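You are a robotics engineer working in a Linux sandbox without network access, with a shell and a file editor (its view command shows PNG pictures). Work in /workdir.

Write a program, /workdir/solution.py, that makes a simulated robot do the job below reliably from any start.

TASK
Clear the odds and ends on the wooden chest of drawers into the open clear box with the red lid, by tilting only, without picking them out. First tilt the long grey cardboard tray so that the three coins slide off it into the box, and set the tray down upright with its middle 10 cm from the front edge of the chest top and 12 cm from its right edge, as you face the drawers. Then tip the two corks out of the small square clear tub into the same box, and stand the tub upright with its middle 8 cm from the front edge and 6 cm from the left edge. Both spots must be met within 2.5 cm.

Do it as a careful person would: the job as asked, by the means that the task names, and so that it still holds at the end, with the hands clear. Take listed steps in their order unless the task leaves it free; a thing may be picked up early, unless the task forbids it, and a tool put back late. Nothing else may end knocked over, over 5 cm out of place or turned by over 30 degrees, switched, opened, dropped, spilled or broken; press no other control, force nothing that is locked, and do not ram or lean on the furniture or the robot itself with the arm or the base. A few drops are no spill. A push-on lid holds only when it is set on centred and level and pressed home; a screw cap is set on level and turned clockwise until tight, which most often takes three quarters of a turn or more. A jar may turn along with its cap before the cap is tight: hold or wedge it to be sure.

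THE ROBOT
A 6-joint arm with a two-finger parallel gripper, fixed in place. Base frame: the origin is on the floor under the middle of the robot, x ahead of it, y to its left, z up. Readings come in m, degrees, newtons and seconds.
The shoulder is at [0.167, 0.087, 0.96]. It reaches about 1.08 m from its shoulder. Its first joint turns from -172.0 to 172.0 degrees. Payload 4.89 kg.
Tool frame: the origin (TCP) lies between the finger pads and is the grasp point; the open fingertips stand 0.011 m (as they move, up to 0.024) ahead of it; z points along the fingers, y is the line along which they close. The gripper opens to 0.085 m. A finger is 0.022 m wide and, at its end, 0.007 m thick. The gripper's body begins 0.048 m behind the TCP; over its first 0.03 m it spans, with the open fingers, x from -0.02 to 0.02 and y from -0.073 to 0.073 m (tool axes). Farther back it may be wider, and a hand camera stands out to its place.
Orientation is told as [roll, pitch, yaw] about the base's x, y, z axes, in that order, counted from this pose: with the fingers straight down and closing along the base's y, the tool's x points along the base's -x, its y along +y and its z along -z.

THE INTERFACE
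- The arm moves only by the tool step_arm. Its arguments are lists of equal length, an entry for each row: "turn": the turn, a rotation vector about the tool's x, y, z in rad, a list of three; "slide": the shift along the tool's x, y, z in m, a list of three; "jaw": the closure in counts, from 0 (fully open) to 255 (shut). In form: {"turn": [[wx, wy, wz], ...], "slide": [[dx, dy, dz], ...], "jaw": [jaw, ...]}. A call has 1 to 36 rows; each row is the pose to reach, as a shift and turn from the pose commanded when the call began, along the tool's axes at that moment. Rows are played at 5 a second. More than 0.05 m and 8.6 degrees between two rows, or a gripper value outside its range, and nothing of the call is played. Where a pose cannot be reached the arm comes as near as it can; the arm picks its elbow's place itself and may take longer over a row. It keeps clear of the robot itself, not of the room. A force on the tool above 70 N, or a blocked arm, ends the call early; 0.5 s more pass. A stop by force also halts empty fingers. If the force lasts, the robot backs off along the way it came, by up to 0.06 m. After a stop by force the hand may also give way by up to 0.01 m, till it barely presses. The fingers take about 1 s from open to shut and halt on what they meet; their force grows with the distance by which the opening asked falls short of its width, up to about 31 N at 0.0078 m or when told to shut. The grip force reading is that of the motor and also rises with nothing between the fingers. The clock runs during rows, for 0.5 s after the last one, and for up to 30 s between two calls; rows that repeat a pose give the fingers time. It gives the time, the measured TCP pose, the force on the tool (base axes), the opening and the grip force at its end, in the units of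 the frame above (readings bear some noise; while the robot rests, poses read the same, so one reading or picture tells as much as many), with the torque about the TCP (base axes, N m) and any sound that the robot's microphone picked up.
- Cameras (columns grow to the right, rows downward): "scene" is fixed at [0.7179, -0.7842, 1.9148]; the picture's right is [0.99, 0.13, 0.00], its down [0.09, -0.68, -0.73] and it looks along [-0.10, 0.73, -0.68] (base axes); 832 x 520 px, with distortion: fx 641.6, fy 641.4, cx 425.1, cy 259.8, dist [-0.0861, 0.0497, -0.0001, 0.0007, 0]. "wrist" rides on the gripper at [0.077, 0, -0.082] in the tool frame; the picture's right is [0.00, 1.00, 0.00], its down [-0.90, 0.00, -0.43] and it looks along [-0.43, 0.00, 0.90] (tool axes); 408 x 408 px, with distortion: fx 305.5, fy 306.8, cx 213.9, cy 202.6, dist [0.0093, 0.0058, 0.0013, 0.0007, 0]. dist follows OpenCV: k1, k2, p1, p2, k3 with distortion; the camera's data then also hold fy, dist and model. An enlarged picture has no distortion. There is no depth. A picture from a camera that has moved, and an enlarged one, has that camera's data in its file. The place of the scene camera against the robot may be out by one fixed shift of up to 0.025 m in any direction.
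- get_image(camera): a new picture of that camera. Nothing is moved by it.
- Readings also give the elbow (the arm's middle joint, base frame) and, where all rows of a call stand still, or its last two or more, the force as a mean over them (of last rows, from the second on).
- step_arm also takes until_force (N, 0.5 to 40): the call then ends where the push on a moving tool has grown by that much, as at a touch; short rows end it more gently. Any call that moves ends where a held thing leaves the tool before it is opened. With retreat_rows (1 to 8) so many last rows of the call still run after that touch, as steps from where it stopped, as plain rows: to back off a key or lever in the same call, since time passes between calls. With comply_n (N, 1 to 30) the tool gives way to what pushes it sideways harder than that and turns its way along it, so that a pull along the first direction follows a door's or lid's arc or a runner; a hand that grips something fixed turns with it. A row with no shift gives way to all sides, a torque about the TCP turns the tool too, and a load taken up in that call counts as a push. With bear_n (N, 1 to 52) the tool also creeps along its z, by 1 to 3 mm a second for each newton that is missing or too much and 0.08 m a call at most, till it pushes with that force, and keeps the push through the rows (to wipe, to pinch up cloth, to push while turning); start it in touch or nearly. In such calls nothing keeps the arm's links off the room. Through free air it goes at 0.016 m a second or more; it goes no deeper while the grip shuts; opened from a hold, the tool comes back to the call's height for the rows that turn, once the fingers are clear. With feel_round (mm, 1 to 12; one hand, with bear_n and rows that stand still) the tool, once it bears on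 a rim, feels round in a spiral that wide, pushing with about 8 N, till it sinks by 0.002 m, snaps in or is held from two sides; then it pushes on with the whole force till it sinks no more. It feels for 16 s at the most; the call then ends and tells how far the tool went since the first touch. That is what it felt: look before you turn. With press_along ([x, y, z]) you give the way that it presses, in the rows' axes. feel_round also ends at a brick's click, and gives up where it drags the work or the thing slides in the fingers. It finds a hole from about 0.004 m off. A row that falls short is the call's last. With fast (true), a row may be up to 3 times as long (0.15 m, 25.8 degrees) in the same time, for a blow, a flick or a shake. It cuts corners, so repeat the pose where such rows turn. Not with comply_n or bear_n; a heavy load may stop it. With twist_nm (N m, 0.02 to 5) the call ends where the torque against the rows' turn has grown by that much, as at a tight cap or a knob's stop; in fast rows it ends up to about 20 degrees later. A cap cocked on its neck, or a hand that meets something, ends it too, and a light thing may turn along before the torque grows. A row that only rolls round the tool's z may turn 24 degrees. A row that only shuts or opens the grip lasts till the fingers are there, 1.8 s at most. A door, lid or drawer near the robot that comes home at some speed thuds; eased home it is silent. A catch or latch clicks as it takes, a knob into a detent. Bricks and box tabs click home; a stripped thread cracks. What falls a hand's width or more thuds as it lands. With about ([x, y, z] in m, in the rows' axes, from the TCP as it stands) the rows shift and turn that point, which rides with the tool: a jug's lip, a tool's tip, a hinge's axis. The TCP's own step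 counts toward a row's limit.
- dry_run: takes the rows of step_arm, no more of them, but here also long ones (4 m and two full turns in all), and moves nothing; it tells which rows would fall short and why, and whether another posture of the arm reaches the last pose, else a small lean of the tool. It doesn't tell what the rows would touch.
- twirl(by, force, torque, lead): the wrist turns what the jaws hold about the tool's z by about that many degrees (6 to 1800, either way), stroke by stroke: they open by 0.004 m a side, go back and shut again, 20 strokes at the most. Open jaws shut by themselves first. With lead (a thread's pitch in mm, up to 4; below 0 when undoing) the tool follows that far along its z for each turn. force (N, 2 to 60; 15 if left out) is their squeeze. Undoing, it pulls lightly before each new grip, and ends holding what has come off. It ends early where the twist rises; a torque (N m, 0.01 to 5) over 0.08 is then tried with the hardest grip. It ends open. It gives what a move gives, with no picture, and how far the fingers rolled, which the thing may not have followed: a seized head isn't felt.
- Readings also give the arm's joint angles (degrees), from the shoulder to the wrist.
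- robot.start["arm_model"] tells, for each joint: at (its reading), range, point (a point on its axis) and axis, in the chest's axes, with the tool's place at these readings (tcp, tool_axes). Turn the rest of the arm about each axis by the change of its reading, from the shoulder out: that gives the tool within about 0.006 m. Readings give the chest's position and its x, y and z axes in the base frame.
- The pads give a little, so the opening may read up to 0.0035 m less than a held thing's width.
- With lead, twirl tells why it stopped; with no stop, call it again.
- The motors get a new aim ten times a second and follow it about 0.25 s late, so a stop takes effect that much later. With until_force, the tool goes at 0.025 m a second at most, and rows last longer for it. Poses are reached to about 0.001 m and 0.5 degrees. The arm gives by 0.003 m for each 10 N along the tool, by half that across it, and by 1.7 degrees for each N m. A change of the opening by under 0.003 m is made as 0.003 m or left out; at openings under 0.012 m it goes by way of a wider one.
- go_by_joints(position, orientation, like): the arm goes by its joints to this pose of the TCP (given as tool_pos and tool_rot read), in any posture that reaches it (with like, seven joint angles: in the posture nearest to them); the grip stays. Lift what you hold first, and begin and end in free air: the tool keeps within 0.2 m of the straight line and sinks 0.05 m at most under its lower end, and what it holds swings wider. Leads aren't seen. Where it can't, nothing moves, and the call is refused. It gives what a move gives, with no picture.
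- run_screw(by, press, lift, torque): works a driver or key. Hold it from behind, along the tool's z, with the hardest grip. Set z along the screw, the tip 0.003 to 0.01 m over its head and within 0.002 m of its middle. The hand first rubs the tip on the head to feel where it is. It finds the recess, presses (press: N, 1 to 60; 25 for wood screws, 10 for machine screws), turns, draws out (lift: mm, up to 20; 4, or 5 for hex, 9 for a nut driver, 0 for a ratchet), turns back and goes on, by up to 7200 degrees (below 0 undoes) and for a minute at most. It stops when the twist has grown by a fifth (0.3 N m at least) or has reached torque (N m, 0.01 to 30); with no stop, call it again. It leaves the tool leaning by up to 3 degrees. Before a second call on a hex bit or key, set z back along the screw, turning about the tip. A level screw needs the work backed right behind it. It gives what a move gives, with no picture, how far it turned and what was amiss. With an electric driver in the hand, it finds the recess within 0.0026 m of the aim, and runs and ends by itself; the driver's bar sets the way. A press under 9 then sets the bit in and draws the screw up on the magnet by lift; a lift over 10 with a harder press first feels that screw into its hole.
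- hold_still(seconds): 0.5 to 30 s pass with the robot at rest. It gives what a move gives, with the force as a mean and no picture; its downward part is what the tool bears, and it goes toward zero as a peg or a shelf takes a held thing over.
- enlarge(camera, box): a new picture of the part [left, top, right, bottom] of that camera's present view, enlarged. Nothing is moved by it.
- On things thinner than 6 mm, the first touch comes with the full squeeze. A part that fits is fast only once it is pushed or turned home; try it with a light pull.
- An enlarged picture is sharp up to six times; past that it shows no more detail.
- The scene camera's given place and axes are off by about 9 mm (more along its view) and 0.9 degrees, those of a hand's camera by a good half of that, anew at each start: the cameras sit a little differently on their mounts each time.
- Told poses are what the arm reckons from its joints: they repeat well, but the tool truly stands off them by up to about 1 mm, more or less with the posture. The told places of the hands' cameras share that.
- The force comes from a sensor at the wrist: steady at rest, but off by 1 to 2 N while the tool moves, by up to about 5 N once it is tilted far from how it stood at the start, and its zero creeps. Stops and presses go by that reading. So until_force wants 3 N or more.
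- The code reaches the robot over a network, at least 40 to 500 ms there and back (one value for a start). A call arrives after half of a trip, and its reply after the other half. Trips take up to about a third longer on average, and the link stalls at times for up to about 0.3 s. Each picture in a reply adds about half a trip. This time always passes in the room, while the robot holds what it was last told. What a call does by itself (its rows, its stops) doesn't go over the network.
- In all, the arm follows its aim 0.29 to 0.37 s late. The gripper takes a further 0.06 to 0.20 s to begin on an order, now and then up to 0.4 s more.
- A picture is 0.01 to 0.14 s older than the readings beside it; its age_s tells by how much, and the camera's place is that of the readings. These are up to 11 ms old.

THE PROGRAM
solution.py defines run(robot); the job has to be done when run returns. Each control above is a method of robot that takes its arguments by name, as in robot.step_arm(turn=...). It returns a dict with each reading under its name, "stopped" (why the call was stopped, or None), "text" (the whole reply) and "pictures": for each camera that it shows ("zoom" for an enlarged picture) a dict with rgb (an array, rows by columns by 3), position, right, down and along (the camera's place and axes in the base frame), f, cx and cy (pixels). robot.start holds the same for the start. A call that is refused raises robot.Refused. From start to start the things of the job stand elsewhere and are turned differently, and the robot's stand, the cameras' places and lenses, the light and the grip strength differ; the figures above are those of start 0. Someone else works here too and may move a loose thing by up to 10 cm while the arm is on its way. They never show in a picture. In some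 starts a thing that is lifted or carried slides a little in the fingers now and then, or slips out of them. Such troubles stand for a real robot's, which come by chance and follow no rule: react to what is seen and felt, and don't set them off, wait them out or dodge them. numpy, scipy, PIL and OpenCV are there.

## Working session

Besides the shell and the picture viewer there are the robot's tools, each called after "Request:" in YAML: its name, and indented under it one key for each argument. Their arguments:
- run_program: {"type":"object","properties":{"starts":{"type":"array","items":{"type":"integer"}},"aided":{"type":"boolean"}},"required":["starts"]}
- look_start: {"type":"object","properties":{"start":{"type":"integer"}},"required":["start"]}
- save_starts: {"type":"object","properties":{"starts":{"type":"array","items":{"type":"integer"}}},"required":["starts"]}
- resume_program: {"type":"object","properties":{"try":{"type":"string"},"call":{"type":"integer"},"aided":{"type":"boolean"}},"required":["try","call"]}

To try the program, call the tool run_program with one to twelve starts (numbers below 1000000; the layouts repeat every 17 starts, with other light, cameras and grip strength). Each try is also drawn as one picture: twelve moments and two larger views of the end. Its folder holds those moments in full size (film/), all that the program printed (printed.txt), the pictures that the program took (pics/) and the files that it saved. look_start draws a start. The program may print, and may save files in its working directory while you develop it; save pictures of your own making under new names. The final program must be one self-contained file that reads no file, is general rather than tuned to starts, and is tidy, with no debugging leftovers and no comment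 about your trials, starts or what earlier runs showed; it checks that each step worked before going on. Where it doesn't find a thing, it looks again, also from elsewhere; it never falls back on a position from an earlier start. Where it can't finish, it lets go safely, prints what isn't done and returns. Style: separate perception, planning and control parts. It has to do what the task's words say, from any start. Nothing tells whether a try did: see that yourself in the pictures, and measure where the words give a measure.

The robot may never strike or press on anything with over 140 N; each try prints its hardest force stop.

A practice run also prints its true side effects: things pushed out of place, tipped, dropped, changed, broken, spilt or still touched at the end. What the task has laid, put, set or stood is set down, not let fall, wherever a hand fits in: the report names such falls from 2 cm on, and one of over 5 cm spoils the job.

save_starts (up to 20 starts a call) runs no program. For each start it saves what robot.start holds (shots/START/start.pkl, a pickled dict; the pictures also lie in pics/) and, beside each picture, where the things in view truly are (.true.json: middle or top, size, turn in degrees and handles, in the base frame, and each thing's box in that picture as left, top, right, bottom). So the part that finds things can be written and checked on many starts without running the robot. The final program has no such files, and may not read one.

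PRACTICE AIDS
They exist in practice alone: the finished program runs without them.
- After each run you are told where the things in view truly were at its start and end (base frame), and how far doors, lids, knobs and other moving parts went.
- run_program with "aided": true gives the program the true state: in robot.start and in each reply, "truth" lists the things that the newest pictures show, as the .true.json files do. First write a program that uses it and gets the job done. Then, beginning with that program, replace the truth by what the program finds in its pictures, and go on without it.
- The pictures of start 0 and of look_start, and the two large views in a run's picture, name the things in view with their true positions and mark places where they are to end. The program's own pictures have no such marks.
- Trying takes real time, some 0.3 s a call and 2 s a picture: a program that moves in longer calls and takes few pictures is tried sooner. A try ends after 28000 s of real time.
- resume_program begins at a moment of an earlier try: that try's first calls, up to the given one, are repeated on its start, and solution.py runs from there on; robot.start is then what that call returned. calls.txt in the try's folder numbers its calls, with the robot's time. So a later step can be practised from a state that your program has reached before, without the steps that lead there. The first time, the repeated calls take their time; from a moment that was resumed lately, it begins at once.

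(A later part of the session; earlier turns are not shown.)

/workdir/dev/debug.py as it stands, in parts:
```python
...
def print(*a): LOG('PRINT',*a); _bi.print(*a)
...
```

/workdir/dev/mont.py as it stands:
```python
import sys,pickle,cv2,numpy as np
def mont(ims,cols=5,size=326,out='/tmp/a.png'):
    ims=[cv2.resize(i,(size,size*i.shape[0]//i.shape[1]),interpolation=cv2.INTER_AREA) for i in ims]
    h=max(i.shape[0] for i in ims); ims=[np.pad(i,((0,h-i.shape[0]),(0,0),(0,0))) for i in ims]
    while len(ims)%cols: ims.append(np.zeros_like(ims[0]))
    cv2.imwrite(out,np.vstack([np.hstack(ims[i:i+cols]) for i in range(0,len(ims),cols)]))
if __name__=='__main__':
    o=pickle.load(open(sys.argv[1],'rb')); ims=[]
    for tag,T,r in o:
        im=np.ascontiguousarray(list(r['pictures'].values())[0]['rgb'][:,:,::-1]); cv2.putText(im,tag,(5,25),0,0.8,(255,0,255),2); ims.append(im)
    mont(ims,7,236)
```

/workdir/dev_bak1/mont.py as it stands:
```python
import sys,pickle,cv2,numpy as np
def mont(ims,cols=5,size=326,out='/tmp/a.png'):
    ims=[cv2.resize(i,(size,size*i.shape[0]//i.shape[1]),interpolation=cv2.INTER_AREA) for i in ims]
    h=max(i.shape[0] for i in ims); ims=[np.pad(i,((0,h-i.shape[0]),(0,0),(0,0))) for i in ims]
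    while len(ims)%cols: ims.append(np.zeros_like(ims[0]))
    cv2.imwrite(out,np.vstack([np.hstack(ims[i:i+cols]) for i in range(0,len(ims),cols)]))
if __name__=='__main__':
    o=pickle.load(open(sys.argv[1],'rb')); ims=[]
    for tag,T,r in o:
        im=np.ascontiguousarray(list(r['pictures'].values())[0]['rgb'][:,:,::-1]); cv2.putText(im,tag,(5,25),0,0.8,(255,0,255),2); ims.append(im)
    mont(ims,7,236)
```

Request:
run_program:
  starts: [201,202,203,204,205,206,207,208,209,210,211,212]
  aided: false

```text
start 201: the program ran to its end; ended at 180 s after 53 calls; force stops 0; side effects: none; picture: runs/020_start201/film.png
truly, at the start (base frame, m): egg tray middle [0.88, -0.04, 0.896], turned -90.0 degrees; leftovers box middle [0.8, 0.16, 0.925], turned -90.0 degrees; coin middle [0.88, -0.075, 0.89], turned -90.0 degrees; coin middle [0.88, -0.04, 0.89], turned -90.0 degrees; coin middle [0.88, -0.005, 0.89], turned -90.0 degrees; hall chest top top [0.73, 0.16, 0.885], turned -90.0 degrees; small tub middle [0.71, 0.33, 0.9], turned -90.0 degrees; cork middle [0.723, 0.33, 0.909], turned -90.0 degrees; cork middle [0.697, 0.33, 0.909], turned -90.0 degrees
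truly, at the end (base frame, m): egg tray middle [0.73, -0.018, 0.896], turned -90.0 degrees; leftovers box middle [0.8, 0.16, 0.925], turned -90.0 degrees; coin middle [0.748, 0.157, 0.89], turned -37.0 degrees; coin middle [0.769, 0.215, 0.89], turned 108.0 degrees; coin middle [0.804, 0.167, 0.89], turned 1.0 degrees; hall chest top top [0.73, 0.16, 0.885], turned -90.0 degrees; small tub middle [0.711, 0.4, 0.9], turned -90.0 degrees; cork middle [0.787, 0.14, 0.899], turned 110.0 degrees; cork middle [0.754, 0.11, 0.899], turned -45.0 degrees; fuse board cover middle [0.966, 0.156, 1.42], turned to 0.0 degrees (shut 0.0, open 110.0); sockets breaker middle [0.989, 0.11, 1.426], turned to 60.0 degrees (shut 0.0, open 60.0); cooker breaker middle [0.989, 0.21, 1.426], turned to 60.0 degrees (shut 0.0, open 60.0); leftovers box lid middle [0.908, 0.16, 1.036], turned to 115.0 degrees (shut 0.0, open 115.0); battery charger plug middle [1.04, 0.21, 1.185], turned -90.0 degrees
truly, parts that move: fuse board cover turns from 0 (shut) to 110 (open) degrees: 0 at the start, 0 to 0 on the way, 0 at the end; cooker breaker turns from 0 (shut) to 60 (open) degrees: 60 at the start, 60 to 60 on the way, 60 at the end; sockets breaker turns from 0 (shut) to 60 (open) degrees: 60 at the start, 60 to 60 on the way, 60 at the end; leftovers box lid turns from 0 (shut) to 115 (open) degrees: 115 at the start, 115 to 115 on the way, 115 at the end; hall chest top drawer slides from 0 (shut) to 290 (open) mm: 0 at the start, 0 to 0 on the way, 0 at the end; hall chest second drawer slides from 0 (shut) to 290 (open) mm: 0 at the start, 0 to 0 on the way, 0 at the end; hall light switch slides from 0 (shut) to 3 (open) mm: -0 at the start, -0 to -0 on the way, -0 at the end; sprung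 minus contact slides from 0 (shut) to 3 (open) mm: -0 at the start, -0 to -0 on the way, -0 at the end
Done.

start 202: the program ran to its end; ended at 191 s after 53 calls; force stops 0; side effects: none; picture: runs/020_start202/film.png
truly, at the start (base frame, m): egg tray middle [0.88, -0.04, 0.896], turned -90.0 degrees; leftovers box middle [0.8, 0.16, 0.925], turned -90.0 degrees; coin middle [0.88, -0.075, 0.89], turned -90.0 degrees; coin middle [0.88, -0.04, 0.89], turned -90.0 degrees; coin middle [0.88, -0.005, 0.89], turned -90.0 degrees; hall chest top top [0.73, 0.16, 0.885], turned -90.0 degrees; small tub middle [0.71, 0.33, 0.9], turned -90.0 degrees; cork middle [0.723, 0.33, 0.909], turned -90.0 degrees; cork middle [0.697, 0.33, 0.909], turned -90.0 degrees
truly, at the end (base frame, m): egg tray middle [0.731, -0.021, 0.896], turned -90.0 degrees; leftovers box middle [0.8, 0.16, 0.925], turned -90.0 degrees; coin middle [0.828, 0.165, 0.89], turned 7.0 degrees; coin middle [0.78, 0.146, 0.89], turned 23.0 degrees; coin middle [0.757, 0.131, 0.89], turned 125.0 degrees; hall chest top top [0.73, 0.16, 0.885], turned -90.0 degrees; small tub middle [0.713, 0.398, 0.9], turned -90.0 degrees; cork middle [0.827, 0.111, 0.899], turned -119.0 degrees; cork middle [0.853, 0.124, 0.899], turned 29.0 degrees; fuse board cover middle [0.966, 0.156, 1.42], turned to 0.0 degrees (shut 0.0, open 110.0); sockets breaker middle [0.989, 0.11, 1.426], turned to 60.0 degrees (shut 0.0, open 60.0); cooker breaker middle [0.989, 0.21, 1.426], turned to 60.0 degrees (shut 0.0, open 60.0); leftovers box lid middle [0.908, 0.16, 1.036], turned to 115.0 degrees (shut 0.0, open 115.0); battery charger plug middle [1.04, 0.21, 1.185], turned -90.0 degrees
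truly, parts that move: fuse board cover turns from 0 (shut) to 110 (open) degrees: 0 at the start, 0 to 0 on the way, 0 at the end; cooker breaker turns from 0 (shut) to 60 (open) degrees: 60 at the start, 60 to 60 on the way, 60 at the end; sockets breaker turns from 0 (shut) to 60 (open) degrees: 60 at the start, 60 to 60 on the way, 60 at the end; leftovers box lid turns from 0 (shut) to 115 (open) degrees: 115 at the start, 115 to 115 on the way, 115 at the end; hall chest top drawer slides from 0 (shut) to 290 (open) mm: 0 at the start, 0 to 0 on the way, 0 at the end; hall chest second drawer slides from 0 (shut) to 290 (open) mm: 0 at the start, 0 to 0 on the way, 0 at the end; hall light switch slides from 0 (shut) to 3 (open) mm: -0 at the start, -0 to -0 on the way, -0 at the end; sprung minus contact slides from 0 (shut) to 3 (open) mm: -0 at the start, -0 to -0 on the way, -0 at the end
Done.

start 203: the program ran to its end; ended at 182 s after 53 calls; force stops 0; side effects: none; picture: runs/020_start203/film.png
truly, at the start (base frame, m): egg tray middle [0.88, -0.04, 0.896], turned -90.0 degrees; leftovers box middle [0.8, 0.16, 0.925], turned -90.0 degrees; coin middle [0.88, -0.075, 0.89], turned -90.0 degrees; coin middle [0.88, -0.04, 0.89], turned -90.0 degrees; coin middle [0.88, -0.005, 0.89], turned -90.0 degrees; hall chest top top [0.73, 0.16, 0.885], turned -90.0 degrees; small tub middle [0.71, 0.33, 0.9], turned -90.0 degrees; cork middle [0.723, 0.33, 0.909], turned -90.0 degrees; cork middle [0.697, 0.33, 0.909], turned -90.0 degrees
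truly, at the end (base frame, m): egg tray middle [0.731, -0.019, 0.896], turned -90.0 degrees; leftovers box middle [0.8, 0.16, 0.925], turned -90.0 degrees; coin middle [0.764, 0.137, 0.89], turned 141.0 degrees; coin middle [0.78, 0.219, 0.89], turned 139.0 degrees; coin middle [0.839, 0.15, 0.89], turned 1.0 degrees; hall chest top top [0.73, 0.16, 0.885], turned -90.0 degrees; small tub middle [0.712, 0.4, 0.9], turned -90.0 degrees; cork middle [0.786, 0.123, 0.899], turned 113.0 degrees; cork middle [0.794, 0.176, 0.899], turned 160.0 degrees; fuse board cover middle [0.966, 0.155, 1.42], turned to 0.0 degrees (shut 0.0, open 110.0); sockets breaker middle [0.989, 0.11, 1.426], turned to 60.0 degrees (shut 0.0, open 60.0); cooker breaker middle [0.989, 0.21, 1.426], turned to 60.0 degrees (shut 0.0, open 60.0); leftovers box lid middle [0.908, 0.16, 1.036], turned to 115.0 degrees (shut 0.0, open 115.0); battery charger plug middle [1.04, 0.21, 1.185], turned -90.0 degrees
truly, parts that move: fuse board cover turns from 0 (shut) to 110 (open) degrees: 0 at the start, 0 to 0 on the way, 0 at the end; cooker breaker turns from 0 (shut) to 60 (open) degrees: 60 at the start, 60 to 60 on the way, 60 at the end; sockets breaker turns from 0 (shut) to 60 (open) degrees: 60 at the start, 60 to 60 on the way, 60 at the end; leftovers box lid turns from 0 (shut) to 115 (open) degrees: 115 at the start, 115 to 115 on the way, 115 at the end; hall chest top drawer slides from 0 (shut) to 290 (open) mm: 0 at the start, 0 to 0 on the way, 0 at the end; hall chest second drawer slides from 0 (shut) to 290 (open) mm: 0 at the start, 0 to 0 on the way, 0 at the end; hall light switch slides from 0 (shut) to 3 (open) mm: -0 at the start, -0 to -0 on the way, -0 at the end; sprung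 minus contact slides from 0 (shut) to 3 (open) mm: -0 at the start, -0 to -0 on the way, -0 at the end
Done.

start 204: the program ran to its end; ended at 155 s after 52 calls; force stops 0; side effects: none; picture: runs/020_start204/film.png
truly, at the start (base frame, m): egg tray middle [0.93, 0.01, 0.896], turned -90.0 degrees; leftovers box middle [0.85, 0.21, 0.925], turned -90.0 degrees; coin middle [0.93, -0.025, 0.89], turned -90.0 degrees; coin middle [0.93, 0.01, 0.89], turned -90.0 degrees; coin middle [0.93, 0.045, 0.89], turned -90.0 degrees; hall chest top top [0.78, 0.21, 0.885], turned -90.0 degrees; small tub middle [0.76, 0.38, 0.9], turned -90.0 degrees; cork middle [0.773, 0.38, 0.909], turned -90.0 degrees; cork middle [0.747, 0.38, 0.909], turned -90.0 degrees
truly, at the end (base frame, m): egg tray middle [0.782, 0.03, 0.896], turned -90.0 degrees; leftovers box middle [0.849, 0.21, 0.925], turned -90.0 degrees; coin middle [0.835, 0.194, 0.89], turned -3.0 degrees; coin middle [0.79, 0.194, 0.89], turned 165.0 degrees; coin middle [0.843, 0.221, 0.89], turned -66.0 degrees; hall chest top top [0.78, 0.21, 0.885], turned -90.0 degrees; small tub middle [0.762, 0.449, 0.9], turned -90.0 degrees; cork middle [0.862, 0.177, 0.9], turned -111.0 degrees; cork middle [0.897, 0.156, 0.899], turned -114.0 degrees; fuse board cover middle [1.016, 0.206, 1.42], turned to 0.0 degrees (shut 0.0, open 110.0); sockets breaker middle [1.039, 0.16, 1.426], turned to 60.0 degrees (shut 0.0, open 60.0); cooker breaker middle [1.039, 0.26, 1.426], turned to 60.0 degrees (shut 0.0, open 60.0); leftovers box lid middle [0.958, 0.21, 1.036], turned to 115.0 degrees (shut 0.0, open 115.0); battery charger plug middle [1.09, 0.26, 1.185], turned -90.0 degrees
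truly, parts that move: fuse board cover turns from 0 (shut) to 110 (open) degrees: 0 at the start, 0 to 0 on the way, 0 at the end; cooker breaker turns from 0 (shut) to 60 (open) degrees: 60 at the start, 60 to 60 on the way, 60 at the end; sockets breaker turns from 0 (shut) to 60 (open) degrees: 60 at the start, 60 to 60 on the way, 60 at the end; leftovers box lid turns from 0 (shut) to 115 (open) degrees: 115 at the start, 115 to 115 on the way, 115 at the end; hall chest top drawer slides from 0 (shut) to 290 (open) mm: 0 at the start, 0 to 0 on the way, 0 at the end; hall chest second drawer slides from 0 (shut) to 290 (open) mm: 0 at the start, 0 to 0 on the way, 0 at the end; sprung minus contact slides from 0 (shut) to 3 (open) mm: -0 at the start, -0 to -0 on the way, -0 at the end; hall light switch slides from 0 (shut) to 3 (open) mm: -0 at the start, -0 to -0 on the way, -0 at the end
Done.

start 205: the program ran to its end; ended at 153 s after 51 calls; force stops 0; side effects: none; picture: runs/020_start205/film.png
truly, at the start (base frame, m): egg tray middle [0.88, 0.01, 0.896], turned -90.0 degrees; leftovers box middle [0.8, 0.21, 0.925], turned -90.0 degrees; coin middle [0.88, -0.025, 0.89], turned -90.0 degrees; coin middle [0.88, 0.01, 0.89], turned -90.0 degrees; coin middle [0.88, 0.045, 0.89], turned -90.0 degrees; hall chest top top [0.73, 0.21, 0.885], turned -90.0 degrees; small tub middle [0.71, 0.38, 0.9], turned -90.0 degrees; cork middle [0.723, 0.38, 0.909], turned -90.0 degrees; cork middle [0.697, 0.38, 0.909], turned -90.0 degrees
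truly, at the end (base frame, m): egg tray middle [0.729, 0.033, 0.896], turned -91.0 degrees; leftovers box middle [0.8, 0.21, 0.925], turned -90.0 degrees; coin middle [0.754, 0.251, 0.89], turned -27.0 degrees; coin middle [0.775, 0.21, 0.89], turned -123.0 degrees; coin middle [0.804, 0.207, 0.89], turned -25.0 degrees; hall chest top top [0.73, 0.21, 0.885], turned -90.0 degrees; small tub middle [0.713, 0.449, 0.9], turned -90.0 degrees; cork middle [0.807, 0.187, 0.91], turned -161.0 degrees; cork middle [0.851, 0.175, 0.899], turned -136.0 degrees; fuse board cover middle [0.966, 0.205, 1.42], turned to 0.0 degrees (shut 0.0, open 110.0); cooker breaker middle [0.989, 0.26, 1.426], turned to 60.0 degrees (shut 0.0, open 60.0); leftovers box lid middle [0.908, 0.21, 1.036], turned to 115.0 degrees (shut 0.0, open 115.0); battery charger plug middle [1.04, 0.26, 1.185], turned -90.0 degrees
truly, parts that move: fuse board cover turns from 0 (shut) to 110 (open) degrees: 0 at the start, 0 to 0 on the way, 0 at the end; cooker breaker turns from 0 (shut) to 60 (open) degrees: 60 at the start, 60 to 60 on the way, 60 at the end; leftovers box lid turns from 0 (shut) to 115 (open) degrees: 115 at the start, 115 to 115 on the way, 115 at the end; hall chest top drawer slides from 0 (shut) to 290 (open) mm: 0 at the start, 0 to 0 on the way, 0 at the end; hall chest second drawer slides from 0 (shut) to 290 (open) mm: 0 at the start, 0 to 0 on the way, 0 at the end; hall light switch slides from 0 (shut) to 3 (open) mm: -0 at the start, -0 to -0 on the way, -0 at the end; sprung minus contact slides from 0 (shut) to 3 (open) mm: -0 at the start, -0 to -0 on the way, -0 at the end
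Done.

start 206: the program ran to its end; ended at 187 s after 55 calls; force stops 0; side effects: none; picture: runs/020_start206/film.png
truly, at the start (base frame, m): egg tray middle [0.88, -0.04, 0.896], turned -90.0 degrees; leftovers box middle [0.8, 0.16, 0.925], turned -90.0 degrees; coin middle [0.88, -0.075, 0.89], turned -90.0 degrees; coin middle [0.88, -0.04, 0.89], turned -90.0 degrees; coin middle [0.88, -0.005, 0.89], turned -90.0 degrees; hall chest top top [0.73, 0.16, 0.885], turned -90.0 degrees; small tub middle [0.71, 0.33, 0.9], turned -90.0 degrees; cork middle [0.723, 0.33, 0.909], turned -90.0 degrees; cork middle [0.697, 0.33, 0.909], turned -90.0 degrees
truly, at the end (base frame, m): egg tray middle [0.731, -0.021, 0.896], turned -91.0 degrees; leftovers box middle [0.8, 0.16, 0.925], turned -90.0 degrees; coin middle [0.742, 0.121, 0.89], turned 16.0 degrees; coin middle [0.789, 0.211, 0.89], turned -157.0 degrees; coin middle [0.859, 0.15, 0.89], turned -136.0 degrees; small tub middle [0.712, 0.4, 0.9], turned -90.0 degrees; cork middle [0.827, 0.157, 0.899], turned -57.0 degrees; cork middle [0.828, 0.11, 0.899], turned 46.0 degrees; fuse board cover middle [0.966, 0.156, 1.42], turned to 0.0 degrees (shut 0.0, open 110.0); sockets breaker middle [0.989, 0.11, 1.426], turned to 60.0 degrees (shut 0.0, open 60.0); cooker breaker middle [0.989, 0.21, 1.426], turned to 60.0 degrees (shut 0.0, open 60.0); leftovers box lid middle [0.908, 0.16, 1.036], turned to 115.0 degrees (shut 0.0, open 115.0); battery charger plug middle [1.04, 0.21, 1.185], turned -90.0 degrees
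truly, parts that move: fuse board cover turns from 0 (shut) to 110 (open) degrees: 0 at the start, 0 to 0 on the way, 0 at the end; cooker breaker turns from 0 (shut) to 60 (open) degrees: 60 at the start, 60 to 60 on the way, 60 at the end; sockets breaker turns from 0 (shut) to 60 (open) degrees: 60 at the start, 60 to 60 on the way, 60 at the end; leftovers box lid turns from 0 (shut) to 115 (open) degrees: 115 at the start, 115 to 115 on the way, 115 at the end; hall chest top drawer slides from 0 (shut) to 290 (open) mm: 0 at the start, 0 to 0 on the way, 0 at the end; hall chest second drawer slides from 0 (shut) to 290 (open) mm: 0 at the start, 0 to 0 on the way, 0 at the end; hall light switch slides from 0 (shut) to 3 (open) mm: -0 at the start, -0 to -0 on the way, -0 at the end; sprung minus contact slides from 0 (shut) to 3 (open) mm: -0 at the start, -0 to -0 on the way, -0 at the end
Done.

start 207: the program ran to its end; ended at 167 s after 54 calls; force stops 0; side effects: none; picture: runs/020_start207/film.png
truly, at the start (base frame, m): egg tray middle [0.93, 0.01, 0.896], turned -90.0 degrees; leftovers box middle [0.85, 0.21, 0.925], turned -90.0 degrees; coin middle [0.93, -0.025, 0.89], turned -90.0 degrees; coin middle [0.93, 0.01, 0.89], turned -90.0 degrees; coin middle [0.93, 0.045, 0.89], turned -90.0 degrees; hall chest top top [0.78, 0.21, 0.885], turned -90.0 degrees; small tub middle [0.76, 0.38, 0.9], turned -90.0 degrees; cork middle [0.773, 0.38, 0.909], turned -90.0 degrees; cork middle [0.747, 0.38, 0.909], turned -90.0 degrees
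truly, at the end (base frame, m): egg tray middle [0.781, 0.032, 0.896], turned -90.0 degrees; leftovers box middle [0.85, 0.21, 0.925], turned -90.0 degrees; coin middle [0.898, 0.211, 0.89], turned 62.0 degrees; coin middle [0.838, 0.186, 0.89], turned -36.0 degrees; small tub middle [0.762, 0.451, 0.9], turned -90.0 degrees; cork middle [0.831, 0.162, 0.9], turned 166.0 degrees; cork middle [0.801, 0.241, 0.901], turned 48.0 degrees; fuse board cover middle [1.016, 0.205, 1.42], turned to 0.0 degrees (shut 0.0, open 110.0); leftovers box lid middle [0.958, 0.21, 1.036], turned to 115.0 degrees (shut 0.0, open 115.0); battery charger plug middle [1.09, 0.26, 1.185], turned -90.0 degrees
truly, parts that move: fuse board cover turns from 0 (shut) to 110 (open) degrees: 0 at the start, 0 to 0 on the way, 0 at the end; leftovers box lid turns from 0 (shut) to 115 (open) degrees: 115 at the start, 115 to 115 on the way, 115 at the end; hall chest top drawer slides from 0 (shut) to 290 (open) mm: 0 at the start, 0 to 0 on the way, 0 at the end; hall chest second drawer slides from 0 (shut) to 290 (open) mm: 0 at the start, 0 to 0 on the way, 0 at the end; sprung minus contact slides from 0 (shut) to 3 (open) mm: -0 at the start, -0 to -0 on the way, -0 at the end; hall light switch slides from 0 (shut) to 3 (open) mm: -0 at the start, -0 to -0 on the way, -0 at the end
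Done.

start 208: the program ran to its end; ended at 160 s after 51 calls; force stops 0; side effects: none; picture: runs/020_start208/film.png
truly, at the start (base frame, m): egg tray middle [0.88, 0.01, 0.896], turned -90.0 degrees; leftovers box middle [0.8, 0.21, 0.925], turned -90.0 degrees; coin middle [0.88, -0.025, 0.89], turned -90.0 degrees; coin middle [0.88, 0.01, 0.89], turned -90.0 degrees; coin middle [0.88, 0.045, 0.89], turned -90.0 degrees; hall chest top top [0.73, 0.21, 0.885], turned -90.0 degrees; small tub middle [0.71, 0.38, 0.9], turned -90.0 degrees; cork middle [0.723, 0.38, 0.909], turned -90.0 degrees; cork middle [0.697, 0.38, 0.909], turned -90.0 degrees
truly, at the end (base frame, m): egg tray middle [0.732, 0.029, 0.896], turned -90.0 degrees; leftovers box middle [0.8, 0.211, 0.925], turned -90.0 degrees; coin middle [0.775, 0.208, 0.89], turned 123.0 degrees; coin middle [0.755, 0.229, 0.89], turned 44.0 degrees; coin middle [0.822, 0.21, 0.89], turned 14.0 degrees; hall chest top top [0.73, 0.21, 0.885], turned -90.0 degrees; small tub middle [0.712, 0.448, 0.9], turned -90.0 degrees; cork middle [0.79, 0.164, 0.899], turned -10.0 degrees; cork middle [0.769, 0.165, 0.899], turned 170.0 degrees; fuse board cover middle [0.966, 0.206, 1.42], turned to 0.0 degrees (shut 0.0, open 110.0); sockets breaker middle [0.989, 0.16, 1.426], turned to 60.0 degrees (shut 0.0, open 60.0); leftovers box lid middle [0.908, 0.21, 1.036], turned to 115.0 degrees (shut 0.0, open 115.0); battery charger plug middle [1.04, 0.26, 1.185], turned -90.0 degrees
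truly, parts that move: fuse board cover turns from 0 (shut) to 110 (open) degrees: 0 at the start, 0 to 0 on the way, 0 at the end; sockets breaker turns from 0 (shut) to 60 (open) degrees: 60 at the start, 60 to 60 on the way, 60 at the end; leftovers box lid turns from 0 (shut) to 115 (open) degrees: 115 at the start, 115 to 115 on the way, 115 at the end; hall chest top drawer slides from 0 (shut) to 290 (open) mm: 0 at the start, 0 to 0 on the way, 0 at the end; hall chest second drawer slides from 0 (shut) to 290 (open) mm: 0 at the start, 0 to 0 on the way, 0 at the end; hall light switch slides from 0 (shut) to 3 (open) mm: -0 at the start, -0 to -0 on the way, -0 at the end; sprung minus contact slides from 0 (shut) to 3 (open) mm: -0 at the start, -0 to -0 on the way, -0 at the end
Done.

start 209: the program ran to its end; ended at 176 s after 53 calls; force stops 0; side effects: none; picture: runs/020_start209/film.png
truly, at the start (base frame, m): egg tray middle [0.88, -0.04, 0.896], turned -90.0 degrees; leftovers box middle [0.8, 0.16, 0.925], turned -90.0 degrees; coin middle [0.88, -0.075, 0.89], turned -90.0 degrees; coin middle [0.88, -0.04, 0.89], turned -90.0 degrees; coin middle [0.88, -0.005, 0.89], turned -90.0 degrees; hall chest top top [0.73, 0.16, 0.885], turned -90.0 degrees; small tub middle [0.71, 0.33, 0.9], turned -90.0 degrees; cork middle [0.723, 0.33, 0.909], turned -90.0 degrees; cork middle [0.697, 0.33, 0.909], turned -90.0 degrees
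truly, at the end (base frame, m): egg tray middle [0.733, -0.02, 0.896], turned -90.0 degrees; leftovers box middle [0.8, 0.16, 0.925], turned -90.0 degrees; coin middle [0.757, 0.206, 0.892], turned 164.0 degrees; coin middle [0.772, 0.214, 0.89], turned 1.0 degrees; coin middle [0.811, 0.103, 0.89], turned 27.0 degrees; hall chest top top [0.73, 0.16, 0.885], turned -90.0 degrees; small tub middle [0.713, 0.399, 0.9], turned -90.0 degrees; cork middle [0.834, 0.13, 0.899], turned -94.0 degrees; cork middle [0.855, 0.178, 0.899], turned -10.0 degrees; fuse board cover middle [0.966, 0.155, 1.42], turned to 0.0 degrees (shut 0.0, open 110.0); leftovers box lid middle [0.908, 0.16, 1.036], turned to 115.0 degrees (shut 0.0, open 115.0); battery charger plug middle [1.04, 0.21, 1.185], turned -90.0 degrees
truly, parts that move: fuse board cover turns from 0 (shut) to 110 (open) degrees: 0 at the start, 0 to 0 on the way, 0 at the end; leftovers box lid turns from 0 (shut) to 115 (open) degrees: 115 at the start, 115 to 115 on the way, 115 at the end; hall chest top drawer slides from 0 (shut) to 290 (open) mm: 0 at the start, 0 to 0 on the way, 0 at the end; hall chest second drawer slides from 0 (shut) to 290 (open) mm: 0 at the start, 0 to 0 on the way, 0 at the end; hall light switch slides from 0 (shut) to 3 (open) mm: -0 at the start, -0 to -0 on the way, -0 at the end; sprung minus contact slides from 0 (shut) to 3 (open) mm: -0 at the start, -0 to -0 on the way, -0 at the end
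Done.

start 210: the program ran to its end; ended at 152 s after 52 calls; force stops 0; side effects: none; picture: runs/020_start210/film.png
truly, at the start (base frame, m): egg tray middle [0.93, 0.01, 0.896], turned -90.0 degrees; leftovers box middle [0.85, 0.21, 0.925], turned -90.0 degrees; coin middle [0.93, -0.025, 0.89], turned -90.0 degrees; coin middle [0.93, 0.01, 0.89], turned -90.0 degrees; coin middle [0.93, 0.045, 0.89], turned -90.0 degrees; hall chest top top [0.78, 0.21, 0.885], turned -90.0 degrees; small tub middle [0.76, 0.38, 0.9], turned -90.0 degrees; cork middle [0.773, 0.38, 0.909], turned -90.0 degrees; cork middle [0.747, 0.38, 0.909], turned -90.0 degrees
truly, at the end (base frame, m): egg tray middle [0.782, 0.035, 0.896], turned -90.0 degrees; leftovers box middle [0.85, 0.21, 0.925], turned -90.0 degrees; coin middle [0.858, 0.155, 0.89], turned 111.0 degrees; coin middle [0.815, 0.269, 0.89], turned 161.0 degrees; coin middle [0.846, 0.213, 0.89], turned -162.0 degrees; hall chest top top [0.78, 0.21, 0.885], turned -90.0 degrees; small tub middle [0.761, 0.452, 0.9], turned -90.0 degrees; cork middle [0.813, 0.197, 0.899], turned 83.0 degrees; cork middle [0.8, 0.242, 0.899], turned -140.0 degrees; fuse board cover middle [1.016, 0.205, 1.42], turned to 0.0 degrees (shut 0.0, open 110.0); sockets breaker middle [1.039, 0.16, 1.426], turned to 60.0 degrees (shut 0.0, open 60.0); cooker breaker middle [1.039, 0.26, 1.426], turned to 60.0 degrees (shut 0.0, open 60.0); leftovers box lid middle [0.958, 0.21, 1.036], turned to 115.0 degrees (shut 0.0, open 115.0); battery charger plug middle [1.09, 0.26, 1.185], turned -90.0 degrees
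truly, parts that move: fuse board cover turns from 0 (shut) to 110 (open) degrees: 0 at the start, 0 to 0 on the way, 0 at the end; cooker breaker turns from 0 (shut) to 60 (open) degrees: 60 at the start, 60 to 60 on the way, 60 at the end; sockets breaker turns from 0 (shut) to 60 (open) degrees: 60 at the start, 60 to 60 on the way, 60 at the end; leftovers box lid turns from 0 (shut) to 115 (open) degrees: 115 at the start, 115 to 115 on the way, 115 at the end; hall chest top drawer slides from 0 (shut) to 290 (open) mm: 0 at the start, 0 to 0 on the way, 0 at the end; hall chest second drawer slides from 0 (shut) to 290 (open) mm: 0 at the start, 0 to 0 on the way, 0 at the end; hall light switch slides from 0 (shut) to 3 (open) mm: -0 at the start, -0 to -0 on the way, -0 at the end; sprung minus contact slides from 0 (shut) to 3 (open) mm: -0 at the start, -0 to -0 on the way, -0 at the end
Done.

start 211: the program ran to its end; ended at 174 s after 51 calls; force stops 0; side effects: none; picture: runs/020_start211/film.png
truly, at the start (base frame, m): egg tray middle [0.88, 0.01, 0.896], turned -90.0 degrees; leftovers box middle [0.8, 0.21, 0.925], turned -90.0 degrees; coin middle [0.88, -0.025, 0.89], turned -90.0 degrees; coin middle [0.88, 0.01, 0.89], turned -90.0 degrees; coin middle [0.88, 0.045, 0.89], turned -90.0 degrees; hall chest top top [0.73, 0.21, 0.885], turned -90.0 degrees; small tub middle [0.71, 0.38, 0.9], turned -90.0 degrees; cork middle [0.723, 0.38, 0.909], turned -90.0 degrees; cork middle [0.697, 0.38, 0.909], turned -90.0 degrees
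truly, at the end (base frame, m): egg tray middle [0.73, 0.031, 0.896], turned -90.0 degrees; leftovers box middle [0.8, 0.21, 0.925], turned -90.0 degrees; coin middle [0.819, 0.174, 0.89], turned 51.0 degrees; coin middle [0.772, 0.208, 0.89], turned -122.0 degrees; coin middle [0.799, 0.209, 0.89], turned 176.0 degrees; hall chest top top [0.73, 0.21, 0.885], turned -90.0 degrees; small tub middle [0.713, 0.448, 0.9], turned -90.0 degrees; cork middle [0.786, 0.186, 0.908], turned 163.0 degrees; cork middle [0.769, 0.16, 0.899], turned -154.0 degrees; fuse board cover middle [0.966, 0.205, 1.42], turned to 0.0 degrees (shut 0.0, open 110.0); cooker breaker middle [0.989, 0.26, 1.426], turned to 60.0 degrees (shut 0.0, open 60.0); leftovers box lid middle [0.908, 0.21, 1.036], turned to 115.0 degrees (shut 0.0, open 115.0); battery charger plug middle [1.04, 0.26, 1.185], turned -90.0 degrees
truly, parts that move: fuse board cover turns from 0 (shut) to 110 (open) degrees: 0 at the start, 0 to 0 on the way, 0 at the end; cooker breaker turns from 0 (shut) to 60 (open) degrees: 60 at the start, 60 to 60 on the way, 60 at the end; leftovers box lid turns from 0 (shut) to 115 (open) degrees: 115 at the start, 115 to 115 on the way, 115 at the end; hall chest top drawer slides from 0 (shut) to 290 (open) mm: 0 at the start, 0 to 0 on the way, 0 at the end; hall chest second drawer slides from 0 (shut) to 290 (open) mm: 0 at the start, 0 to 0 on the way, 0 at the end; hall light switch slides from 0 (shut) to 3 (open) mm: -0 at the start, -0 to -0 on the way, -0 at the end; sprung minus contact slides from 0 (shut) to 3 (open) mm: -0 at the start, -0 to -0 on the way, -0 at the end
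Done.

start 212: the program ran to its end; ended at 199 s after 53 calls; force stops 0; side effects: none; picture: runs/020_start212/film.png
truly, at the start (base frame, m): egg tray middle [0.88, -0.04, 0.896], turned -90.0 degrees; leftovers box middle [0.8, 0.16, 0.925], turned -90.0 degrees; coin middle [0.88, -0.075, 0.89], turned -90.0 degrees; coin middle [0.88, -0.04, 0.89], turned -90.0 degrees; coin middle [0.88, -0.005, 0.89], turned -90.0 degrees; hall chest top top [0.73, 0.16, 0.885], turned -90.0 degrees; small tub middle [0.71, 0.33, 0.9], turned -90.0 degrees; cork middle [0.723, 0.33, 0.909], turned -90.0 degrees; cork middle [0.697, 0.33, 0.909], turned -90.0 degrees
truly, at the end (base frame, m): egg tray middle [0.731, -0.019, 0.896], turned -90.0 degrees; leftovers box middle [0.8, 0.16, 0.925], turned -90.0 degrees; coin middle [0.78, 0.141, 0.89], turned -167.0 degrees; coin middle [0.784, 0.178, 0.892], turned 8.0 degrees; coin middle [0.775, 0.166, 0.89], turned 48.0 degrees; hall chest top top [0.73, 0.16, 0.885], turned -90.0 degrees; small tub middle [0.713, 0.4, 0.9], turned -90.0 degrees; cork middle [0.837, 0.131, 0.899], turned 70.0 degrees; cork middle [0.784, 0.108, 0.899], turned -178.0 degrees; fuse board cover middle [0.966, 0.155, 1.42], turned to 0.0 degrees (shut 0.0, open 110.0); sockets breaker middle [0.989, 0.11, 1.426], turned to 60.0 degrees (shut 0.0, open 60.0); cooker breaker middle [0.989, 0.21, 1.426], turned to 60.0 degrees (shut 0.0, open 60.0); leftovers box lid middle [0.908, 0.16, 1.036], turned to 115.0 degrees (shut 0.0, open 115.0); battery charger plug middle [1.04, 0.21, 1.185], turned -90.0 degrees
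truly, parts that move: fuse board cover turns from 0 (shut) to 110 (open) degrees: 0 at the start, 0 to 0 on the way, 0 at the end; cooker breaker turns from 0 (shut) to 60 (open) degrees: 60 at the start, 60 to 60 on the way, 60 at the end; sockets breaker turns from 0 (shut) to 60 (open) degrees: 60 at the start, 60 to 60 on the way, 60 at the end; leftovers box lid turns from 0 (shut) to 115 (open) degrees: 115 at the start, 115 to 115 on the way, 115 at the end; hall chest top drawer slides from 0 (shut) to 290 (open) mm: 0 at the start, 0 to 0 on the way, 0 at the end; hall chest second drawer slides from 0 (shut) to 290 (open) mm: 0 at the start, 0 to 0 on the way, 0 at the end; hall light switch slides from 0 (shut) to 3 (open) mm: -0 at the start, -0 to -0 on the way, -0 at the end; sprung minus contact slides from 0 (shut) to 3 (open) mm: -0 at the start, -0 to -0 on the way, -0 at the end
Done.
```

```bash
cd /workdir/dev; python - <<'E'
import cv2,glob
from mont import mont
fs=sorted(glob.glob('/workdir/runs/020_start207/pics/0*_wrist.png'))
print([f[-13:-10] for f in fs])
ims=[cv2.imread(f) for f in fs[8:12]]
im=cv2.imread(fs[-2]); ims.append(cv2.resize(im[100:260,250:408],(408,408),interpolation=cv2.INTER_CUBIC))
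im=cv2.imread(fs[-1]); ims.append(cv2.resize(im[80:260,0:180],(408,408),interpolation=cv2.INTER_CUBIC))
mont(ims,3,420)
E
```

```text
['000', '004', '006', '009', '011', '015', '019', '022', '029', '032', '039', '044', '046', '050', '053', '060', '063', '069', '071', '074']
```

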